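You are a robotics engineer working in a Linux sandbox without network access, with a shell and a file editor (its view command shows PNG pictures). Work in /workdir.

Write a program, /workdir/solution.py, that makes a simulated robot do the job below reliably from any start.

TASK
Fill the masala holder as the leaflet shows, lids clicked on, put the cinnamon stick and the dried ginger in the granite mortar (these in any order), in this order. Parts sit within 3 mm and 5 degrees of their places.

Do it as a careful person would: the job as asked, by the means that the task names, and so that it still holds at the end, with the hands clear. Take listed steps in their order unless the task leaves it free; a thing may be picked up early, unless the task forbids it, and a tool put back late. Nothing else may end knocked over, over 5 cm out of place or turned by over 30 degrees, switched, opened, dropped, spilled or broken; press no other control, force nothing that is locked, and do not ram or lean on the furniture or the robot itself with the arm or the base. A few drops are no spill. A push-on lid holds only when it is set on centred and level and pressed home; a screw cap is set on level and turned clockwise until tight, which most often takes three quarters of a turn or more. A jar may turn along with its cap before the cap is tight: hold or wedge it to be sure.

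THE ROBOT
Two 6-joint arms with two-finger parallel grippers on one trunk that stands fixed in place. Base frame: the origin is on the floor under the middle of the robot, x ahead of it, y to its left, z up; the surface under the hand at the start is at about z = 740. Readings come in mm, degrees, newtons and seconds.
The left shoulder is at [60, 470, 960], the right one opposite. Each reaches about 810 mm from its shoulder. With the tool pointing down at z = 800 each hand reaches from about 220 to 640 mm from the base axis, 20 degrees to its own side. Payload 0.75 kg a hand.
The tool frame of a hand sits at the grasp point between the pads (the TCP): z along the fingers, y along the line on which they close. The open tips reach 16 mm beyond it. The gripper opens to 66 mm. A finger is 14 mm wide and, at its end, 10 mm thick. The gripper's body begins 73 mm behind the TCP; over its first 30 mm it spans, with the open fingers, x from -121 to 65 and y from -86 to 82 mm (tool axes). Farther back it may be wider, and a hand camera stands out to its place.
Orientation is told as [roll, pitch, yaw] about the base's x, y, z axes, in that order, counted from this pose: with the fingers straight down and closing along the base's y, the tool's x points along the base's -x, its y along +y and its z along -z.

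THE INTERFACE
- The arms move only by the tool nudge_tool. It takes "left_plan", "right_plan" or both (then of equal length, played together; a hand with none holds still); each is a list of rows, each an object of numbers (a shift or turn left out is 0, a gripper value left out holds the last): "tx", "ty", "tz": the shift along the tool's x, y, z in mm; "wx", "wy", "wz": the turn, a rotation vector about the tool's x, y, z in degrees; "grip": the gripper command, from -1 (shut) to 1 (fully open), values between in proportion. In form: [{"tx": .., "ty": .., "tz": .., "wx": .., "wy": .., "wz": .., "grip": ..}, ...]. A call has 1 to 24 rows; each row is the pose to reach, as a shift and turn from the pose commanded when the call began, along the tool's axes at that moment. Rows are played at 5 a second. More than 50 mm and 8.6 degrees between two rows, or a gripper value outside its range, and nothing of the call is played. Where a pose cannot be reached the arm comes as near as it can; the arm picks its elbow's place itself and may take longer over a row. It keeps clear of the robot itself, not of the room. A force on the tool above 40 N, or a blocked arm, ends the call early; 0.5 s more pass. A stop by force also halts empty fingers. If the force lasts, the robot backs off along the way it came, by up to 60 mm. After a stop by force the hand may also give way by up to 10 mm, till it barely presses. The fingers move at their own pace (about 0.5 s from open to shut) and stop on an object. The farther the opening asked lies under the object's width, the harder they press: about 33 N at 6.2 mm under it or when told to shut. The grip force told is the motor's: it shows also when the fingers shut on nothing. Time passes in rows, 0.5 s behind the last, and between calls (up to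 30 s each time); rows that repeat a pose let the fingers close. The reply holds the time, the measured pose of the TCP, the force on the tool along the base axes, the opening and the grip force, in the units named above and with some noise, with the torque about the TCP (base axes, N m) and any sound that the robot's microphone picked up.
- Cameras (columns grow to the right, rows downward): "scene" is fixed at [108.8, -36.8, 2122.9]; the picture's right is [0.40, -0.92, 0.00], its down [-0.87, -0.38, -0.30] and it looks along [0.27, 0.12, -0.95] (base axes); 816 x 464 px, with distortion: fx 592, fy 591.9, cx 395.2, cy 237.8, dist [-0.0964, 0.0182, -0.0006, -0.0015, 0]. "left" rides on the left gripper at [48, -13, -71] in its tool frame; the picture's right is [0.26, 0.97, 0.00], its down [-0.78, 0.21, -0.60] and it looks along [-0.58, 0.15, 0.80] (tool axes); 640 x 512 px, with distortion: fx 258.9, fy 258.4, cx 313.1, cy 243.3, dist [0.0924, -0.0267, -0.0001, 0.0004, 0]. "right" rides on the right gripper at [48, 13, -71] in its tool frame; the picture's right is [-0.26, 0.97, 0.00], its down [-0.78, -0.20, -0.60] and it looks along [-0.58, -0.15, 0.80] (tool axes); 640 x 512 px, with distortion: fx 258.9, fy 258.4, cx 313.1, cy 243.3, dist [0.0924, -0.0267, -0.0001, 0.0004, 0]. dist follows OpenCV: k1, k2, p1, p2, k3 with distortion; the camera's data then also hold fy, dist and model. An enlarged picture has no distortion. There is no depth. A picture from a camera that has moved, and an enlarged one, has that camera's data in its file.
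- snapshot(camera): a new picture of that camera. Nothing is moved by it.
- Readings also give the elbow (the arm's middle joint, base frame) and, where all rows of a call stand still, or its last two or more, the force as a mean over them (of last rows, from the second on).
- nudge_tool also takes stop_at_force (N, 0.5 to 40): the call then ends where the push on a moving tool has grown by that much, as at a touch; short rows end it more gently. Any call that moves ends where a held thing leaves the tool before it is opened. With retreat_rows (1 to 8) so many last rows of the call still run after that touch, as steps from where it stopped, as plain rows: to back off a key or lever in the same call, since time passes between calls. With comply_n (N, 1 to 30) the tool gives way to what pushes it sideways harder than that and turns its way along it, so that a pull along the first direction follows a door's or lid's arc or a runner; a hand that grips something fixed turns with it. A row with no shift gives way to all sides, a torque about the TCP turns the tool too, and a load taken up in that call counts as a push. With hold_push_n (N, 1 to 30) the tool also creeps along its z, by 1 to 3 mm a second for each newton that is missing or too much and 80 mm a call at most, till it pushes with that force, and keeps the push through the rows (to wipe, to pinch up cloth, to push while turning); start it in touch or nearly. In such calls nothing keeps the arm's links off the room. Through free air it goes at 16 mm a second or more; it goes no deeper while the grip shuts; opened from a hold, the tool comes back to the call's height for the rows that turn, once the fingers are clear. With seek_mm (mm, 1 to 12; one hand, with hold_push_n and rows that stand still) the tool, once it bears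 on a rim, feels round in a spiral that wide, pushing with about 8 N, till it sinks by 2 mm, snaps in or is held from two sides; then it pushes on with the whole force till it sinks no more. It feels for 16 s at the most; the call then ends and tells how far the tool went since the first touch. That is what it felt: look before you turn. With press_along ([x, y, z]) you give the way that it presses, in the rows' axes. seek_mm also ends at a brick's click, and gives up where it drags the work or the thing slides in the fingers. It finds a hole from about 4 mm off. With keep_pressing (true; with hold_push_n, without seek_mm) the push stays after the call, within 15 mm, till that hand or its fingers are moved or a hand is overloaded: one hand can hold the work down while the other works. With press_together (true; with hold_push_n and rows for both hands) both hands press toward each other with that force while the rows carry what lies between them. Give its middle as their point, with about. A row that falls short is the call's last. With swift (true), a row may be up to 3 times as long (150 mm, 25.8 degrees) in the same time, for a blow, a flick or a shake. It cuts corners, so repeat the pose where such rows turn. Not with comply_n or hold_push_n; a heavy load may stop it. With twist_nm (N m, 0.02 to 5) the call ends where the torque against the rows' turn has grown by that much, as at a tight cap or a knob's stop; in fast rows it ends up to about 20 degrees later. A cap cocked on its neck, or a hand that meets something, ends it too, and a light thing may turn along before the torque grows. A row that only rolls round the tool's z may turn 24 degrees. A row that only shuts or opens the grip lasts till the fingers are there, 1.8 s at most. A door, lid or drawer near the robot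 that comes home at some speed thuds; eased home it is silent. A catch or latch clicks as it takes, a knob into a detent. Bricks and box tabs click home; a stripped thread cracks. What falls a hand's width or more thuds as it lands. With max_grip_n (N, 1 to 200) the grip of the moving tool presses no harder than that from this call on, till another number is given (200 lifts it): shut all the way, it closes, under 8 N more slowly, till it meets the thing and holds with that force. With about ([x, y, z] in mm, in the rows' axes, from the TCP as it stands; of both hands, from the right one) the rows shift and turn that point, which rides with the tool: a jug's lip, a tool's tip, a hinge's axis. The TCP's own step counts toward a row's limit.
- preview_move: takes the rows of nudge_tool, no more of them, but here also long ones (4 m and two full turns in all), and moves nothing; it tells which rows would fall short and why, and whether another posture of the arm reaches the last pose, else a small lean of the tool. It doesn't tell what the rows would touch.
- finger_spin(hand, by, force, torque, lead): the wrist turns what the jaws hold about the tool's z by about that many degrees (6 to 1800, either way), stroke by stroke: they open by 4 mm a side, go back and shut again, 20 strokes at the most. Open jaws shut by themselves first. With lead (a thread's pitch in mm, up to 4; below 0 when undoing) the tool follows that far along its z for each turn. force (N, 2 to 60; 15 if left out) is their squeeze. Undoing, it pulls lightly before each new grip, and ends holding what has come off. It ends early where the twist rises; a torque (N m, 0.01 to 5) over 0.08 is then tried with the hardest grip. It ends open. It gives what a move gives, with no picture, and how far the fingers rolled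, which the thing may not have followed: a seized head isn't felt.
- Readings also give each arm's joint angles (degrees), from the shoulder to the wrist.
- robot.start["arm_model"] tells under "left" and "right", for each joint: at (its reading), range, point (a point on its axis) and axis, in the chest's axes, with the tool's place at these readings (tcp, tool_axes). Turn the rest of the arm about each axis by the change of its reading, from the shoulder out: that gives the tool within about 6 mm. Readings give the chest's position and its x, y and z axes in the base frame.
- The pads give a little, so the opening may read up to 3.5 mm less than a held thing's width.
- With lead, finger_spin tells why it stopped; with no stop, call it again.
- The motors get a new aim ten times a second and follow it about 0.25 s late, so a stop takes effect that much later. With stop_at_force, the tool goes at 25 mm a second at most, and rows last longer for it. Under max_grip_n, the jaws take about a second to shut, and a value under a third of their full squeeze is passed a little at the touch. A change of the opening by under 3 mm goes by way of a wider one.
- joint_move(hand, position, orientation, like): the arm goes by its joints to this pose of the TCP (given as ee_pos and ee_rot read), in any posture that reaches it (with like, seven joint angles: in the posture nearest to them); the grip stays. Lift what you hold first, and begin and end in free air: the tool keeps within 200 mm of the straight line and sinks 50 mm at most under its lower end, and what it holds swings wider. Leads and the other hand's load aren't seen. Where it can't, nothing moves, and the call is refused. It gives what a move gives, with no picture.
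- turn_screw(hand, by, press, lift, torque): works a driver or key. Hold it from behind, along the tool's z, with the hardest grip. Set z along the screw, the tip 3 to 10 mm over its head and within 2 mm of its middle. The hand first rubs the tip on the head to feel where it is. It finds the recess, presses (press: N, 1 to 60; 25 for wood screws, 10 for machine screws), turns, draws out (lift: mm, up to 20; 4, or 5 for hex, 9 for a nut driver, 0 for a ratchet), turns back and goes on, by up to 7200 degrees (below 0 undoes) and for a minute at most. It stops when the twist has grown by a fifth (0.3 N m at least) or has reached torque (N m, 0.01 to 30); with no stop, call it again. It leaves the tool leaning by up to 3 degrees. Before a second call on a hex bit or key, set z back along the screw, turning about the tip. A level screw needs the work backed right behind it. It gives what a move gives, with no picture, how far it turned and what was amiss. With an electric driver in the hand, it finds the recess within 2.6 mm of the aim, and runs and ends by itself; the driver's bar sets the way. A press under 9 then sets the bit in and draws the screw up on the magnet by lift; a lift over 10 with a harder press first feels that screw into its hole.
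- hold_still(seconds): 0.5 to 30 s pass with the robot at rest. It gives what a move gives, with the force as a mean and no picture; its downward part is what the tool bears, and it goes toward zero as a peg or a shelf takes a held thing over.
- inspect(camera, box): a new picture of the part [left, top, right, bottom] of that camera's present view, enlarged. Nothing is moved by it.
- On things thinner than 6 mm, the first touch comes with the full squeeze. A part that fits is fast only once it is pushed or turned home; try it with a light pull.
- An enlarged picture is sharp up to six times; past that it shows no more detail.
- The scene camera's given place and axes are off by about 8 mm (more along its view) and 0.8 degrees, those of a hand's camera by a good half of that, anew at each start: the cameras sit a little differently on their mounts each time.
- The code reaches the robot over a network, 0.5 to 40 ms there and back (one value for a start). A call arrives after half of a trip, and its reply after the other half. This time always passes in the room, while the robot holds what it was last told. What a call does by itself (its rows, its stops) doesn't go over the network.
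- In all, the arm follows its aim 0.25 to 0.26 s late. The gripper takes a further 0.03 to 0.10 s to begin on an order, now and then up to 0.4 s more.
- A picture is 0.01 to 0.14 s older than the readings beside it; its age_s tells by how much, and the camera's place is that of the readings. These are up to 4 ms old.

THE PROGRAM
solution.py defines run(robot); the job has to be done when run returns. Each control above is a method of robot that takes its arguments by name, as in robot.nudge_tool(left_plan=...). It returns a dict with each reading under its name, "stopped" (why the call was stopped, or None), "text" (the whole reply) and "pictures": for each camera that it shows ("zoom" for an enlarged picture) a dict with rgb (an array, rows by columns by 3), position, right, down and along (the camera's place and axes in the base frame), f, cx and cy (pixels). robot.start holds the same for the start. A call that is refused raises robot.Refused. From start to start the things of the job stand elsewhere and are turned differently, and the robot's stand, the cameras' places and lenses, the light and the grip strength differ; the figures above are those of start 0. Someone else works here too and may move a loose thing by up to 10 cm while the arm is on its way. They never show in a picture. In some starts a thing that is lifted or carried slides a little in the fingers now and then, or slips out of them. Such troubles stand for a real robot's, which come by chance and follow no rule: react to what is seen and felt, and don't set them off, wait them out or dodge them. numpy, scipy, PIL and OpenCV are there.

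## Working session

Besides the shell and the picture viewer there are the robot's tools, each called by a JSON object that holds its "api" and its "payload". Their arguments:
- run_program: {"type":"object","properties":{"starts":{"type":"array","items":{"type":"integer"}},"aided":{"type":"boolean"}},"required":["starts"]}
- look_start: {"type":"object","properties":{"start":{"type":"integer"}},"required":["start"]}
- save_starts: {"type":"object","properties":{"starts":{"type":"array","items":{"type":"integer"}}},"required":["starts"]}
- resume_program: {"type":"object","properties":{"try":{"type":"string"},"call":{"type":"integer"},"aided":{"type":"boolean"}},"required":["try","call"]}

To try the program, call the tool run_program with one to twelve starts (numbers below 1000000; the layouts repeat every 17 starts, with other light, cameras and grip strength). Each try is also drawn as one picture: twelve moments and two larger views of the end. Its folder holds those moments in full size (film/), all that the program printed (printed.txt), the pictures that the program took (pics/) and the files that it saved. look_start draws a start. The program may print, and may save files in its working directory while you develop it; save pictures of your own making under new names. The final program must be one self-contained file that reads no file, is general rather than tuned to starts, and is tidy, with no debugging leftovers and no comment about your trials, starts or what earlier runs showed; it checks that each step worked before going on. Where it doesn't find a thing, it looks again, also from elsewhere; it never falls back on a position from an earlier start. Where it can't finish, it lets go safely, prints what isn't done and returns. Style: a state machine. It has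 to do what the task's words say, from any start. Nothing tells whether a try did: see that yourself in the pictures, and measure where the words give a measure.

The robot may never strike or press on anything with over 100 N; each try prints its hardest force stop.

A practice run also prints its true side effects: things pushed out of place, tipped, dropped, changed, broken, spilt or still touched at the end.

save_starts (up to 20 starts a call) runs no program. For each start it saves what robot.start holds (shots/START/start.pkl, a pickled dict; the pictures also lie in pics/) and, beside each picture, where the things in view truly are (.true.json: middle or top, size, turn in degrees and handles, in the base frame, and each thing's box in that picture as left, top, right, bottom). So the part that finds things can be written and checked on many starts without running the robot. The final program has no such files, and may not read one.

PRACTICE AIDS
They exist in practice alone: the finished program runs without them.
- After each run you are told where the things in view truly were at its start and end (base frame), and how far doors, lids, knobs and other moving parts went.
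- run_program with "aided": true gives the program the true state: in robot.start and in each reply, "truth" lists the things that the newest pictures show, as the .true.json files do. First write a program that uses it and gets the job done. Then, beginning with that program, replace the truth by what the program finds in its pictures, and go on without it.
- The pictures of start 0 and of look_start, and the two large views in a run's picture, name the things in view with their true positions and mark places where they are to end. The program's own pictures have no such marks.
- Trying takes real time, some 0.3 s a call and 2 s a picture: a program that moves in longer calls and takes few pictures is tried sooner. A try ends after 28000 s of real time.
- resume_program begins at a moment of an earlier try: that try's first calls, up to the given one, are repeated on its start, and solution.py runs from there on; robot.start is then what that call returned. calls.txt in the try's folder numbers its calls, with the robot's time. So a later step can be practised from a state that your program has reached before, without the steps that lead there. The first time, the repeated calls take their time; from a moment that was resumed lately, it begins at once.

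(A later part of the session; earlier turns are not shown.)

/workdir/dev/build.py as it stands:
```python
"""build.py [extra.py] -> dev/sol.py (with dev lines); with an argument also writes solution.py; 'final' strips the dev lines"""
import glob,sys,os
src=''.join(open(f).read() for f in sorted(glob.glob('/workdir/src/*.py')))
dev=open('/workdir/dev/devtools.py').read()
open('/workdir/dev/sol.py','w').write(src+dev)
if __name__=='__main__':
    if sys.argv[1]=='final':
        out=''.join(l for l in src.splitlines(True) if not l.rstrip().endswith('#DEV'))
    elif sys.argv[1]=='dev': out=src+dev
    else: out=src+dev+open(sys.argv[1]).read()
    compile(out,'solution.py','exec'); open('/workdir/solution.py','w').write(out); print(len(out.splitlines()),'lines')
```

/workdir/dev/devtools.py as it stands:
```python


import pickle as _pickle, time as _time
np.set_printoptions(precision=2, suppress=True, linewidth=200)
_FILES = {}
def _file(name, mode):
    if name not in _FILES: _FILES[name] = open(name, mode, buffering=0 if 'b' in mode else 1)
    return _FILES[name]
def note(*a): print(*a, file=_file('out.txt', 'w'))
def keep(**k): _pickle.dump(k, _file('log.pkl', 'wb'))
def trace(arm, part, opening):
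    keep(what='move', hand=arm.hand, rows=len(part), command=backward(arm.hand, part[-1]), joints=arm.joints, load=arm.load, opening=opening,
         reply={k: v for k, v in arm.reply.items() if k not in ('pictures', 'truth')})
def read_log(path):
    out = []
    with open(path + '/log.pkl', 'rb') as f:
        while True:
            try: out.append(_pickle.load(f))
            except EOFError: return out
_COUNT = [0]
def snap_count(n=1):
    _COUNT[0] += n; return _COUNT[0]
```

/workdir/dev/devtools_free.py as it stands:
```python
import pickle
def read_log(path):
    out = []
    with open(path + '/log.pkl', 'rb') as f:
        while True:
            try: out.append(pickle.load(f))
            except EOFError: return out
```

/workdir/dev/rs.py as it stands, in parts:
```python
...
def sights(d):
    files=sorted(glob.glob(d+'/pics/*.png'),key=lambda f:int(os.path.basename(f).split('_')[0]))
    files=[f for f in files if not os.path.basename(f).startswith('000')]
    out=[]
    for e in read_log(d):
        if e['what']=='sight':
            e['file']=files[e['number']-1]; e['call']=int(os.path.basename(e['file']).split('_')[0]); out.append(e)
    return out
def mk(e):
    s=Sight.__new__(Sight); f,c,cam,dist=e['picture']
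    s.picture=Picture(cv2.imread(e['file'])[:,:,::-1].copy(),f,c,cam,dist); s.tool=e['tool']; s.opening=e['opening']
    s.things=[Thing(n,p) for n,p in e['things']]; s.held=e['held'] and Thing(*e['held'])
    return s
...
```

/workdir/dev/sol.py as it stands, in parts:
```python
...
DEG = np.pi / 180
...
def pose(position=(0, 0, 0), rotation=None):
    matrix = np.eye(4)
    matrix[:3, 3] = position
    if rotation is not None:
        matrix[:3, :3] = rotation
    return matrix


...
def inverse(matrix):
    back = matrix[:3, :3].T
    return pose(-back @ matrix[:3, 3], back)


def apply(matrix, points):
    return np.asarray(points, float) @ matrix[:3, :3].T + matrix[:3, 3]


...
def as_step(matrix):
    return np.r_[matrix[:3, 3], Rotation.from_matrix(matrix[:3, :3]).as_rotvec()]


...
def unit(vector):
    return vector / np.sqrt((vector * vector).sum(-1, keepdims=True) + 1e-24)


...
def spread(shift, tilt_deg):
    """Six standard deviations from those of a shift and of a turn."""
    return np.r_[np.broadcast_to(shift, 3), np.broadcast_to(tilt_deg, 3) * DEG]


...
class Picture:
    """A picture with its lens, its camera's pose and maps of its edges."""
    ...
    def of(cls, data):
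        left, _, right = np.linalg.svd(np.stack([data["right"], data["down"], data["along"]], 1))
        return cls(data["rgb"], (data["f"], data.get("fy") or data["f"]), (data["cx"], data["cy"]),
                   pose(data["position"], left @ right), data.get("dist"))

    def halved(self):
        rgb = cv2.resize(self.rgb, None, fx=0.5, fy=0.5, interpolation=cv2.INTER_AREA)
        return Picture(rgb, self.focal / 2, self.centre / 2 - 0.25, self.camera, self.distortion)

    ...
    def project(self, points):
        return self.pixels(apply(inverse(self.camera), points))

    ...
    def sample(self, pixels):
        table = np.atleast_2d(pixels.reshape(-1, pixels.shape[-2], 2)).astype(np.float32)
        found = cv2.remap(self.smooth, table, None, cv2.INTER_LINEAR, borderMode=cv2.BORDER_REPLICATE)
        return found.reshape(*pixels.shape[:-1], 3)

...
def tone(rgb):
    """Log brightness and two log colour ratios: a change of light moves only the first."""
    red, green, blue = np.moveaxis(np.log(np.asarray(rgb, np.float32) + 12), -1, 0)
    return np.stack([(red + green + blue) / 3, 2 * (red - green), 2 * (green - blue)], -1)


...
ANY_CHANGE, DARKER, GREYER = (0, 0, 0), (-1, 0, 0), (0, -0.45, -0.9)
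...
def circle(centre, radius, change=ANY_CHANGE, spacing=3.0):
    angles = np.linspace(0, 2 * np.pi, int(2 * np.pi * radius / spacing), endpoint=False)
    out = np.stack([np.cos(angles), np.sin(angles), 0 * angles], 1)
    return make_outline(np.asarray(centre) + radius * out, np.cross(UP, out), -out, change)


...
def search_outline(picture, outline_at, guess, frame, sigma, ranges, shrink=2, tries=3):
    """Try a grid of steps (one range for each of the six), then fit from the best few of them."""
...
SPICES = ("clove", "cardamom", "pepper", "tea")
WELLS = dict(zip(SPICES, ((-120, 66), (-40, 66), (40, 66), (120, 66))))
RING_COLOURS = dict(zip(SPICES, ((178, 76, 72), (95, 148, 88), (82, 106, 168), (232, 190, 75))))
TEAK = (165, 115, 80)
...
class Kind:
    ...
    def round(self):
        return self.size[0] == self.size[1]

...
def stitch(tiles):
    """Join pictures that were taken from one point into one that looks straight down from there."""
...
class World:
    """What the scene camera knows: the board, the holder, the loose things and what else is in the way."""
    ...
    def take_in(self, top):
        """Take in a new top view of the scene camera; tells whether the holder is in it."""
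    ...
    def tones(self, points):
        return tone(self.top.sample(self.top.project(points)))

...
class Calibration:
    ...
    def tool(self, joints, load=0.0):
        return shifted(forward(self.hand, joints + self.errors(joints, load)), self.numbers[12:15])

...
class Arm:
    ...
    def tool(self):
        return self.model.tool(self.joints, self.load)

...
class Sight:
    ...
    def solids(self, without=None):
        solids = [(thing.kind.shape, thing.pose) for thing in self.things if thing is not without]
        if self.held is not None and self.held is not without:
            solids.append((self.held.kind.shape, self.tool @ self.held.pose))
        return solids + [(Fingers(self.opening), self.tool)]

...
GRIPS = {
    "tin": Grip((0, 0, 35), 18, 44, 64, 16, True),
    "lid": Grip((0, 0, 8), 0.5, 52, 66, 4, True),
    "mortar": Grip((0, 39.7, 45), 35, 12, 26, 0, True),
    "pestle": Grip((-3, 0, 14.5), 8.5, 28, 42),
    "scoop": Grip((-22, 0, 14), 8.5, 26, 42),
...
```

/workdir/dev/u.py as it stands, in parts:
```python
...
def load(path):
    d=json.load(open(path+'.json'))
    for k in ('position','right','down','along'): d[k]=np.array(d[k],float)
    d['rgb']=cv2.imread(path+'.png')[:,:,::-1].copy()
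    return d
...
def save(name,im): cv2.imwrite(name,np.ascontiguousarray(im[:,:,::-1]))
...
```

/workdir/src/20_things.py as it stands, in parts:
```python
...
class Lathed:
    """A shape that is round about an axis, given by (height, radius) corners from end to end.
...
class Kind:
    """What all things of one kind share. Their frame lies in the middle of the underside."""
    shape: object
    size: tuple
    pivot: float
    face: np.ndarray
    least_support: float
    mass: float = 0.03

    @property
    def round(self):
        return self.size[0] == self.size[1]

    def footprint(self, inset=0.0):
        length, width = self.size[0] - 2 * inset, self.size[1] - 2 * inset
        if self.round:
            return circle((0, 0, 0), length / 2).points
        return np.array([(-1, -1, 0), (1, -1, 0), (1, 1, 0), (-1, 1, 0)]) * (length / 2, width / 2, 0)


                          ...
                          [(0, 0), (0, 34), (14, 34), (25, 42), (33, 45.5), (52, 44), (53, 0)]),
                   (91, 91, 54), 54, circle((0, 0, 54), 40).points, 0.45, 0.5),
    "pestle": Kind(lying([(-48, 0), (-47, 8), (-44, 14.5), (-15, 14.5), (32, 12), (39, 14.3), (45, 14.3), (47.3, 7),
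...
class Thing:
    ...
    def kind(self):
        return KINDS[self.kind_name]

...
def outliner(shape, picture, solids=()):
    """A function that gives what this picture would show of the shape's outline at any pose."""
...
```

```bash
cd /workdir && python - <<'EOF'
import re
p='src/20_things.py'; s=open(p).read()
s=s.replace('''    mass: float = 0.03

''','''    mass: float = 0.03
    close_up: object = None

    @property
    def near(self):
        """The shape as a hand's camera sees it."""
        return self.close_up or self.shape

''')
s=s.replace('''                   (91, 91, 54), 54, circle((0, 0, 54), 40).points, 0.45, 0.5),''','''                   (91, 91, 54), 54, circle((0, 0, 54), 40).points, 0.45, 0.5,
                   Lathed([(0, 0), (0.5, 34.4), (17.2, 34.4), (17.5, 37.1), (21, 42.2), (34.4, 45.5), (52.9, 45.4),
                           (53.9, 44.4), (53.901, 34.9), (53.902, 0)], {8: DARKER})),''')
open(p,'w').write(s)
EOF
cat > /tmp/t2.py <<'EOF'
from rs import *
import time
def inh(s,point,half,reach,swing):
    picture=s.picture.halved() if half else s.picture
    outline_at = outliner(s.held.kind.near, picture, s.solids(s.held)[-1:])
    frame, guess = s.tool @ pose(apply(s.held.pose, point)), s.tool @ s.held.pose
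    shifts, sigma = np.arange(-reach, reach + 0.1, 1.5), spread((reach / 2, 1, reach / 2), (1.5, 0.6 * swing, 1))
    ranges = [shifts, [0], shifts, [0], np.arange(-swing, swing + 1, 4) * DEG, [0]]
    fit=search_outline(picture, outline_at, guess, frame, sigma, ranges, 2 if half else 4)
    return fit, as_step(inverse(frame)@fit.pose@inverse(guess)@frame)/spread(1,1)
for r in sys.argv[1:]:
    last=None
    for e in sights('runs/'+r):
        if not e['held'] : last=None; continue
        if last==e['call']-1: continue
        last=e['call']
        s=mk(e); g=GRIPS[s.held.kind_name]
        pt=np.array(g.point,float)
        if s.held.name=='mortar': pt=np.r_[unit(apply(inverse(s.held.pose),(0,0,0))[:2])*39.7,45]
        out='%s %d %-8s'%(r[4:],e['call'],s.held.name)
        for a in ((0,6,8),(1,6,8),(1,24,68)):
            t=time.time(); f,st=inh(s,pt,*a)
            out+=' | %5.1f %5.1f %5.1f %.2f %.2f %3d'%(st[0],st[2],st[4],f.support,f.strength,f.count)
        print(out,'%.1fs'%(time.time()-t))
EOF
sed -i '1i import sys' /tmp/t2.py; ./py /tmp/t2.py 016_start3 016_start13 016_start11
```

```text
start3 97 lid      |  -3.3  -2.2   5.7 0.34 0.19  26 |  -3.1  -2.1   6.1 0.47 0.27  34 |  -2.3  -6.6   1.2 0.33 0.19  25 0.4s
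start3 154 pepper   |   3.8  -1.7   5.0 0.23 0.11  35 |  -0.0   0.4   7.8 0.34 0.17  35 |  16.0   1.6  56.4 0.81 0.52  88 0.5s
start3 210 cardamom |  -0.4  -0.1   0.8 0.71 0.42 103 |  -0.5   0.2   0.8 0.82 0.53 121 |  -0.5   0.2   0.8 0.82 0.53 121 0.7s
start3 245 tea      |  -2.1   2.5   4.0 0.53 0.35  82 |  -2.3   4.1   6.2 0.71 0.51 110 |  -2.4   4.2   6.3 0.70 0.50 108 0.6s
start3 248 tea      |   0.2  -0.2   0.1 0.59 0.39  90 |   0.3  -0.5  -0.2 0.66 0.47  99 |   0.3  -0.5  -0.2 0.66 0.48 100 0.7s
start3 254 tea      |   0.4  -0.4   0.1 0.53 0.33  82 |   0.3  -0.4  -0.6 0.62 0.43  96 |   0.4  -0.6  -0.7 0.62 0.42  94 0.6s
start3 280 tea      |  -0.1  -0.2   0.4 0.74 0.51 108 |   0.2  -0.4   0.6 0.83 0.58 123 |   0.4  -0.6   0.7 0.83 0.58 121 0.5s
start3 316 clove    |  -0.8  -0.3   0.1 0.69 0.40 100 |  -0.8   0.3   0.7 0.86 0.55 128 |  -0.8   0.3   0.7 0.86 0.55 128 0.5s
start13 97 tea      |  -0.9   0.2   0.2 0.72 0.48 121 |  -1.0   0.5   0.3 0.73 0.51 123 |  -1.0   0.6   0.3 0.74 0.52 125 0.4s
start13 154 pepper   |  -0.7  -1.1   0.6 0.69 0.43 109 |  -0.8  -0.9   0.5 0.75 0.49 117 |  -0.8  -0.9   0.5 0.75 0.49 117 0.5s
start13 194 cardamom |  -0.8  -0.6   0.7 0.76 0.47 117 |  -0.9  -0.4   0.9 0.87 0.58 141 |  -0.9  -0.4   0.9 0.87 0.58 141 0.5s
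start13 229 clove    |   0.5  -2.1   1.0 0.77 0.45 127 |   0.3  -1.8   1.0 0.78 0.51 131 |   0.3  -1.8   0.9 0.79 0.51 132 0.6s
start13 265 lid      |  -1.4   1.1  -0.2 0.55 0.32  42 |  -1.8   1.5  -0.4 0.62 0.38  48 |  -2.3   2.1  -1.0 0.64 0.39  50 0.4s
start13 305 lid      |  -1.3   1.4  -0.3 0.89 0.48  67 |  -1.1   1.2  -0.7 0.97 0.56  76 |  -4.4   6.2  80.3 0.96 0.61  25 0.3s
start13 334 lid      |  -2.1   0.7  -1.2 0.91 0.56  66 |  -2.6   1.4  -2.2 0.94 0.61  71 | -12.1  11.7  63.5 0.94 0.68  30 0.4s
start13 370 lid      |  -0.4   0.5  -0.4 0.78 0.48  61 |  -1.7   2.3  -1.6 0.93 0.55  72 |  -2.1   2.7  -2.0 1.00 0.58  77 0.3s
start13 411 lid      |  -1.8   1.6   0.2 0.67 0.32  52 |  -2.4   2.7  -0.7 0.83 0.45  64 |  -2.7   3.1  -0.9 0.84 0.45  65 0.3s
start13 449 mortar   |  -1.2   2.2   0.1 0.80 0.46 108 |  -1.2   2.6  -0.3 0.87 0.57 118 |  -1.3   2.7  -0.3 0.88 0.58 120 0.5s
start13 480 mortar   |   0.5   0.4  -4.1 0.68 0.34 114 |   0.6   0.3  -4.2 0.73 0.41 123 |   0.6   0.2  -4.2 0.74 0.41 124 0.6s
start13 483 mortar   |  -0.4  -0.1  -0.6 0.73 0.41 124 |  -0.4   0.0  -0.5 0.80 0.50 135 |  -0.4   0.0  -0.5 0.80 0.50 135 0.6s
start13 489 mortar   |  -0.3   0.1  -0.9 0.75 0.41 126 |  -0.3   0.2  -0.9 0.84 0.49 141 |  -0.3   0.2  -0.9 0.84 0.49 141 0.6s
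start13 517 mortar   |  -1.9   2.1   0.0 0.76 0.44 103 |  -1.9   2.1  -0.5 0.89 0.59 121 |  -2.0   2.3  -0.5 0.90 0.59 122 0.6s
start13 546 mortar   |  -0.8   2.0   0.3 0.75 0.50 102 |  -0.8   2.1   0.2 0.89 0.62 119 |  -0.8   2.2   0.3 0.89 0.62 119 0.5s
start13 549 mortar   |  -0.7   1.9   1.1 0.73 0.45  99 |  -0.7   1.9   0.9 0.91 0.60 121 |  -0.7   2.0   1.0 0.91 0.61 121 0.6s
start13 584 pestle   |  -0.7   0.3   0.0 0.68 0.30  69 |  -0.5  -0.1   0.3 0.86 0.44  88 |  -0.5  -0.1   0.4 0.86 0.44  88 0.6s
start13 613 pestle   |   0.5  -2.0   1.3 0.74 0.37  86 |   0.7  -2.8   2.6 0.84 0.46  95 |   0.7  -3.2   3.0 0.86 0.46  96 0.6s
start13 648 scoop    |  -1.3  -0.3  -0.6 0.90 0.53  72 |  -1.7   0.6  -0.7 0.84 0.55  66 |  -1.8   0.7  -0.9 0.84 0.55  66 0.5s
start13 677 scoop    |  -1.0  -0.7  -0.8 0.84 0.41  82 |  -0.8  -0.7   0.0 0.88 0.47  86 |  -1.0   0.4   1.4 0.86 0.47  82 0.5s
start13 741 cinnamon |   1.1  -1.8  -1.4 0.96 0.45  42 |   0.9  -1.3  -0.6 1.00 0.55  44 |   1.0  -1.6  -0.6 1.00 0.55  44 0.3s
start13 772 ginger   |   1.5  -1.5  -5.2 0.59 0.24  22 |  -0.7  -0.6  -0.8 0.63 0.31  26 |  -0.7  -0.9  -5.4 0.66 0.32  24 0.3s
start11 96 lid      |  -0.5   0.5  -0.3 0.82 0.45  58 |  -0.2  -0.0  -0.3 0.94 0.60  66 | -13.7  16.6  19.3 0.94 0.62  32 0.3s
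start11 124 ginger   |   3.1   4.6  -0.1 0.12 0.05   3 |   2.4   6.3   1.7 0.44 0.15  13 |  -1.4  19.5  49.4 0.88 0.39  29 0.2s
start11 151 pepper   |  -0.9  -0.2   0.4 0.75 0.47 111 |  -1.1   0.1   0.2 0.80 0.55 121 |  -1.1   0.0   0.2 0.82 0.55 121 0.6s
start11 204 cardamom |  -0.3   0.4   0.8 0.71 0.47 108 |  -0.4   0.5   1.0 0.80 0.58 120 |  -0.4   0.5   1.0 0.80 0.58 120 0.5s
start11 239 tea      |   0.0   0.8   1.0 0.67 0.44 103 |  -0.1   1.0   1.2 0.77 0.56 117 |  -0.1   1.0   1.2 0.77 0.56 117 0.6s
start11 265 tea      |  -1.5  -0.6  -0.0 0.56 0.37  78 |  -0.7  -1.1   1.4 0.82 0.58 113 |  -2.1   3.8   3.2 0.75 0.50 106 0.5s
start11 298 clove    |   0.1  -0.0   0.2 0.73 0.48 109 |   0.4   0.2   1.0 0.85 0.58 127 |   0.4   0.2   1.0 0.85 0.58 127 0.6s
start11 331 lid      |  -2.3   0.9  -3.1 0.55 0.30  38 |  -2.5   1.5  -3.5 0.67 0.41  45 |  -2.9   2.0  -4.3 0.66 0.41  45 0.4s
start11 383 lid      |  -0.3  -1.7  -1.5 0.58 0.36  42 |  -0.5  -1.4  -1.4 0.68 0.44  49 |  -0.5  -1.4  -1.4 0.68 0.44  49 0.4s
start11 421 lid      |  -0.4   0.2  -0.7 0.91 0.45  67 |  -0.7   0.5  -1.0 0.98 0.53  72 |  -0.7   0.6  -1.1 0.98 0.53  72 0.5s
start11 446 lid      |  -2.0  -1.3  -1.9 0.86 0.52  59 |  -2.6  -0.3  -3.4 0.96 0.62  66 | -18.1  14.1  61.1 1.00 0.73  32 0.4s
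start11 483 lid      |  -1.7   1.8  -1.7 0.91 0.53  66 |  -1.7   1.6  -2.4 0.95 0.58  68 | -10.7  11.1  77.7 0.94 0.64  29 0.4s
start11 522 mortar   |  -0.1  -1.1  -1.2 0.65 0.36  65 |   0.0  -1.2  -1.3 0.78 0.47  74 |   0.0  -1.3  -1.3 0.78 0.47  73 1.0s
start11 557 pestle   |   1.4  -2.5   1.7 0.57 0.38  57 |   1.5   1.6  -0.9 0.63 0.41  57 |   1.6   2.3  -1.4 0.64 0.41  58 0.6s
start11 596 pestle   |   0.5  -1.3   0.4 0.72 0.42  75 |   0.5  -1.1   0.1 0.80 0.50  80 |   0.5  -1.2   0.1 0.81 0.50  82 0.7s
start11 643 pestle   |   0.0   0.0  -0.1 0.72 0.46  72 |   0.0   0.0  -0.1 0.81 0.53  81 |   0.1   0.0  -0.1 0.81 0.53  82 0.6s
start11 696 pestle   |  -0.7   2.7  -0.7 0.58 0.21  59 |  -0.7   2.2  -3.7 0.78 0.33  72 |  -0.7   2.3  -3.9 0.78 0.33  72 0.7s
start11 723 pestle   |   1.3  -2.2   1.7 0.61 0.38  57 |   1.3  -1.7   2.1 0.81 0.56  77 |   1.2  -1.9   2.1 0.84 0.57  78 0.7s
start11 775 pestle   |  -0.1  -0.3   0.8 0.75 0.46  68 |  -0.1  -0.1   0.4 0.91 0.59  83 |  -0.1  -0.1   0.4 0.91 0.59  83 0.6s
start11 823 pestle   |  -0.5  -0.9   6.8 0.65 0.42  65 |  -0.6  -1.0   6.5 0.87 0.60  87 |  -0.6  -1.4   7.1 0.84 0.58  84 0.5s
start11 873 pestle   |  -1.8   2.0   5.1 0.60 0.21  59 |  -0.6   1.7   3.6 0.74 0.31  74 |  -0.2   4.6   8.0 0.73 0.30  75 0.6s
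start11 898 pestle   |   1.3  -1.9   2.1 0.68 0.42  61 |   1.4  -1.6   2.1 0.86 0.57  79 |   1.5  -1.5   2.3 0.85 0.56  77 0.5s
start11 942 pestle   |   0.1  -0.5   1.3 0.75 0.44  68 |   0.1  -0.4   1.2 0.88 0.55  79 |   0.0  -0.4   1.3 0.88 0.55  80 0.5s
start11 992 pestle   |  -0.1  -0.4   3.1 0.75 0.47  70 |  -0.1  -0.5   2.9 0.91 0.61  84 |  -0.0  -0.6   3.0 0.91 0.61  85 0.4s
start11 1037 pestle   |  -0.3   2.4  -0.6 0.63 0.23  60 |  -0.3   2.7  -1.6 0.85 0.36  78 |  -0.3   2.8  -1.7 0.85 0.36  78 0.7s
start11 1064 pestle   |   1.3  -2.7   1.9 0.68 0.42  65 |   1.3  -2.0   2.0 0.84 0.56  80 |   1.3  -2.1   2.0 0.85 0.56  81 0.5s
start11 1110 pestle   |   0.0  -0.6   2.0 0.72 0.43  66 |  -0.0  -0.3   1.7 0.97 0.61  88 |  -0.0  -0.3   1.8 0.97 0.61  89 0.7s
start11 1161 pestle   |  -0.2  -0.3   2.7 0.72 0.45  66 |  -0.2  -0.6   2.8 0.91 0.59  85 |  -0.3  -0.9   3.3 0.91 0.59  85 0.4s
start11 1209 pestle   |  -0.1   1.0   4.4 0.54 0.20  57 |  -1.0   2.2   3.3 0.78 0.32  81 |  -1.0   2.4   3.3 0.79 0.33  80 0.5s
start11 1247 pestle   |   1.3  -0.1  -2.7 0.66 0.39  62 |   1.3   1.0  -1.9 0.69 0.44  65 |   1.3   1.6  -2.7 0.71 0.44  67 0.5s
start11 1284 scoop    |   2.2  -3.0  -0.0 0.69 0.37  52 |   2.7  -1.0  -0.9 0.61 0.33  48 |  -4.9   9.1  -4.1 0.60 0.26  50 0.5s
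start11 1298 scoop    |   0.1  -0.8   1.8 0.73 0.40  57 |   0.6  -1.4   3.0 0.70 0.38  54 |  -0.0   0.0   1.0 0.75 0.38  58 0.4s
start11 1345 scoop    |  -0.0   0.0   0.2 0.73 0.40  57 |  -0.4   0.7  -2.6 0.69 0.38  52 |  -0.8   0.8  -2.9 0.68 0.38  51 0.5s
start11 1397 scoop    |  -1.2   0.9  -5.5 0.74 0.44  58 |  -1.4   1.4  -5.4 0.81 0.53  62 |  -1.5   1.5  -5.6 0.81 0.53  62 0.4s
start11 1425 scoop    |   1.3  -1.2   0.6 0.77 0.44  56 |   1.4  -0.0   3.1 0.89 0.52  65 |   1.8  -0.7   3.9 0.88 0.50  64 0.6s
start11 1455 cinnamon |   0.5   1.1   2.0 0.79 0.39  30 |   0.4   1.2   2.2 0.97 0.51  37 |   0.3   1.9   4.6 0.94 0.50  36 0.3s
start11 1482 ginger   |   0.3   0.4   0.1 0.48 0.19  16 |   0.7   1.0   0.7 0.60 0.27  21 |   3.9   5.9 -37.1 0.58 0.28  20 0.2s
```

```bash
cd /workdir && cat > dev/surv.py <<'EOF'
"""top views of a run's surveys"""
import build
from sol import *
from u import *
import glob,os,json
def pic_of(f):
    j=json.load(open(f[:-4]+'.json')); j['rgb']=cv2.imread(f)[:,:,::-1].copy(); return Picture.of(j)
def surveys(d):
    files=sorted(glob.glob(d+'/pics/*zoom*.png'),key=lambda f:int(os.path.basename(f).split('_')[0]))
    groups=[]; last=-5
    for f in files:
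        c=int(os.path.basename(f).split('_')[0])
        if c!=last+1: groups.append([])
        groups[-1].append(f); last=c
    n=len(groups[0]); out=[]
    for g in groups: out+=[g[i:i+n] for i in range(0,len(g),n)]
    return out
def call_of(g): return int(os.path.basename(g[0]).split('_')[0])
def top_from(g): return stitch([pic_of(f) for f in g])
def mark(im,top,pts,col):
    for u,v in top.project(pts): cv2.circle(im,(int(u*16),int(v*16)),12,col,-1,cv2.LINE_AA,4)
EOF
cat > /tmp/t3.py <<'EOF'
from surv import *
G=surveys('runs/016_start3'); print([call_of(g) for g in G]); print(open(G[0][0][:-4]+'.json').read()[:400])
top=top_from(G[-1]); save('/tmp/m.png',top.rgb)
EOF
./py /tmp/t3.py; cat runs/016_start3/printed.txt | tail -5
```

```text
[9, 75, 107, 133, 175, 226, 260, 297, 332, 342, 371, 399, 427, 456, 484, 512, 540]
{"position": [136.1, -52.8, 2147.4], "right": [0.4452, -0.8954, 0.0], "down": [-0.861, -0.4281, -0.2746], "along": [0.2459, 0.1223, -0.9615], "f": 1836.4, "cx": 678.0, "cy": 604.2, "age_s": 0.02}
Not done: mortar in its recess
Not done: pestle in its slot
Not done: scoop in its slot
Not done: cinnamon in the mortar
Not done: ginger in the mortar
```

View /tmp/m.png

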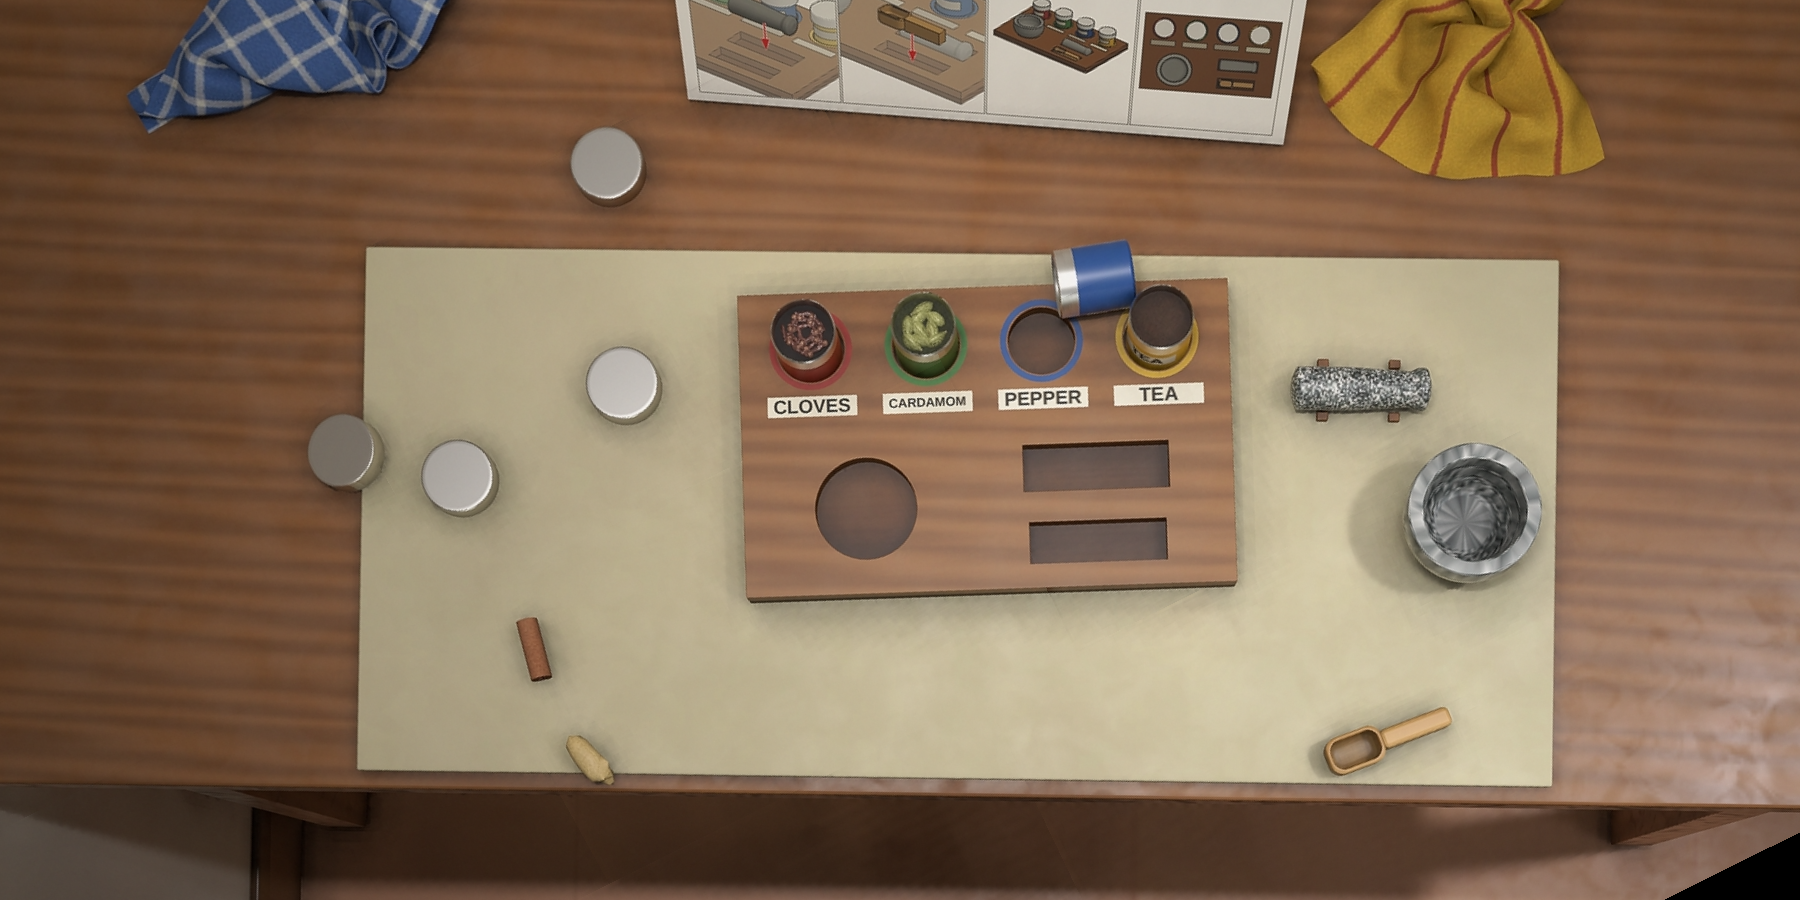

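```bash
cd /workdir && cat > /tmp/t4.py <<'EOF'
from rs import *
import surv
# body colours of tins from hand pictures, relative to teak
G=surv.surveys('runs/016_start3'); top=surv.top_from(G[-1]); w=World(); w.take_in(top)
print('fallen blue', np.median(tone(top.smooth[255:300,1085:1125].reshape(-1,3)),0)-w.teak, tone(top.smooth[255:300,1085:1125])[...,0].std(), 'teak',w.teak)
for sp in SPICES:
    ring=circle((*WELLS[sp],0),26.5).points
    print(sp,'ring',np.median(w.tones(apply(w.holder,ring)),0)-w.teak,'model',tone(RING_COLOURS[sp])-tone(TEAK))
for r in ('016_start3','016_start8','016_start1'):
    acc={}
    for e in sights('runs/'+r):
        if e['held'] and e['held'][0] in SPICES:
            s=mk(e); eye=apply(inverse(s.tool@s.held.pose),s.picture.camera[:3,3]); a=np.arctan2(eye[1],eye[0])
            pts=np.array([[22*np.cos(a+d),22*np.sin(a+d),z] for d in np.linspace(-.6,.6,9) for z in (6,10,14,20,26,32,35)])
            px=s.picture.project(apply(s.tool@s.held.pose,pts))
            acc.setdefault(e['held'][0],[]).append(np.median(tone(s.picture.sample(px)),0))
    print(r,{k:np.median(v,0).round(2) for k,v in acc.items()})
EOF
./py /tmp/t4.py
```

```text
fallen blue [-0.21 -1.23 -1.37] 0.19758195 teak [4.86 0.56 0.51]
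clove ring [-0.31  0.73 -0.4 ] model [-0.13  0.88 -0.55]
cardamom ring [-0.25 -1.16  0.25] model [-0.06 -1.47  0.3 ]
pepper ring [-0.11 -0.96 -1.19] model [-0.01 -1.12 -1.49]
tea ring [-0.08 -0.17  0.8 ] model [ 0.24 -0.29  1.04]
016_start3 {'pepper': array([ 3.76, -0.58, -0.74], dtype=float32), 'cardamom': array([ 3.88, -0.51,  1.27], dtype=float32), 'tea': array([4.39, 0.58, 2.22], dtype=float32), 'clove': array([3.92, 1.62, 0.44], dtype=float32)}
016_start8 {'tea': array([4.68, 0.55, 2.5 ], dtype=float32), 'cardamom': array([ 4.07, -0.69,  1.22], dtype=float32), 'clove': array([4.11, 1.74, 0.41], dtype=float32), 'pepper': array([ 4.3 , -0.56, -0.84], dtype=float32)}
016_start1 {'cardamom': array([ 3.96, -0.6 ,  1.2 ], dtype=float32), 'pepper': array([ 4.07, -0.39, -0.84], dtype=float32), 'clove': array([3.89, 1.86, 0.43], dtype=float32), 'tea': array([4.44, 0.59, 1.99], dtype=float32)}
```

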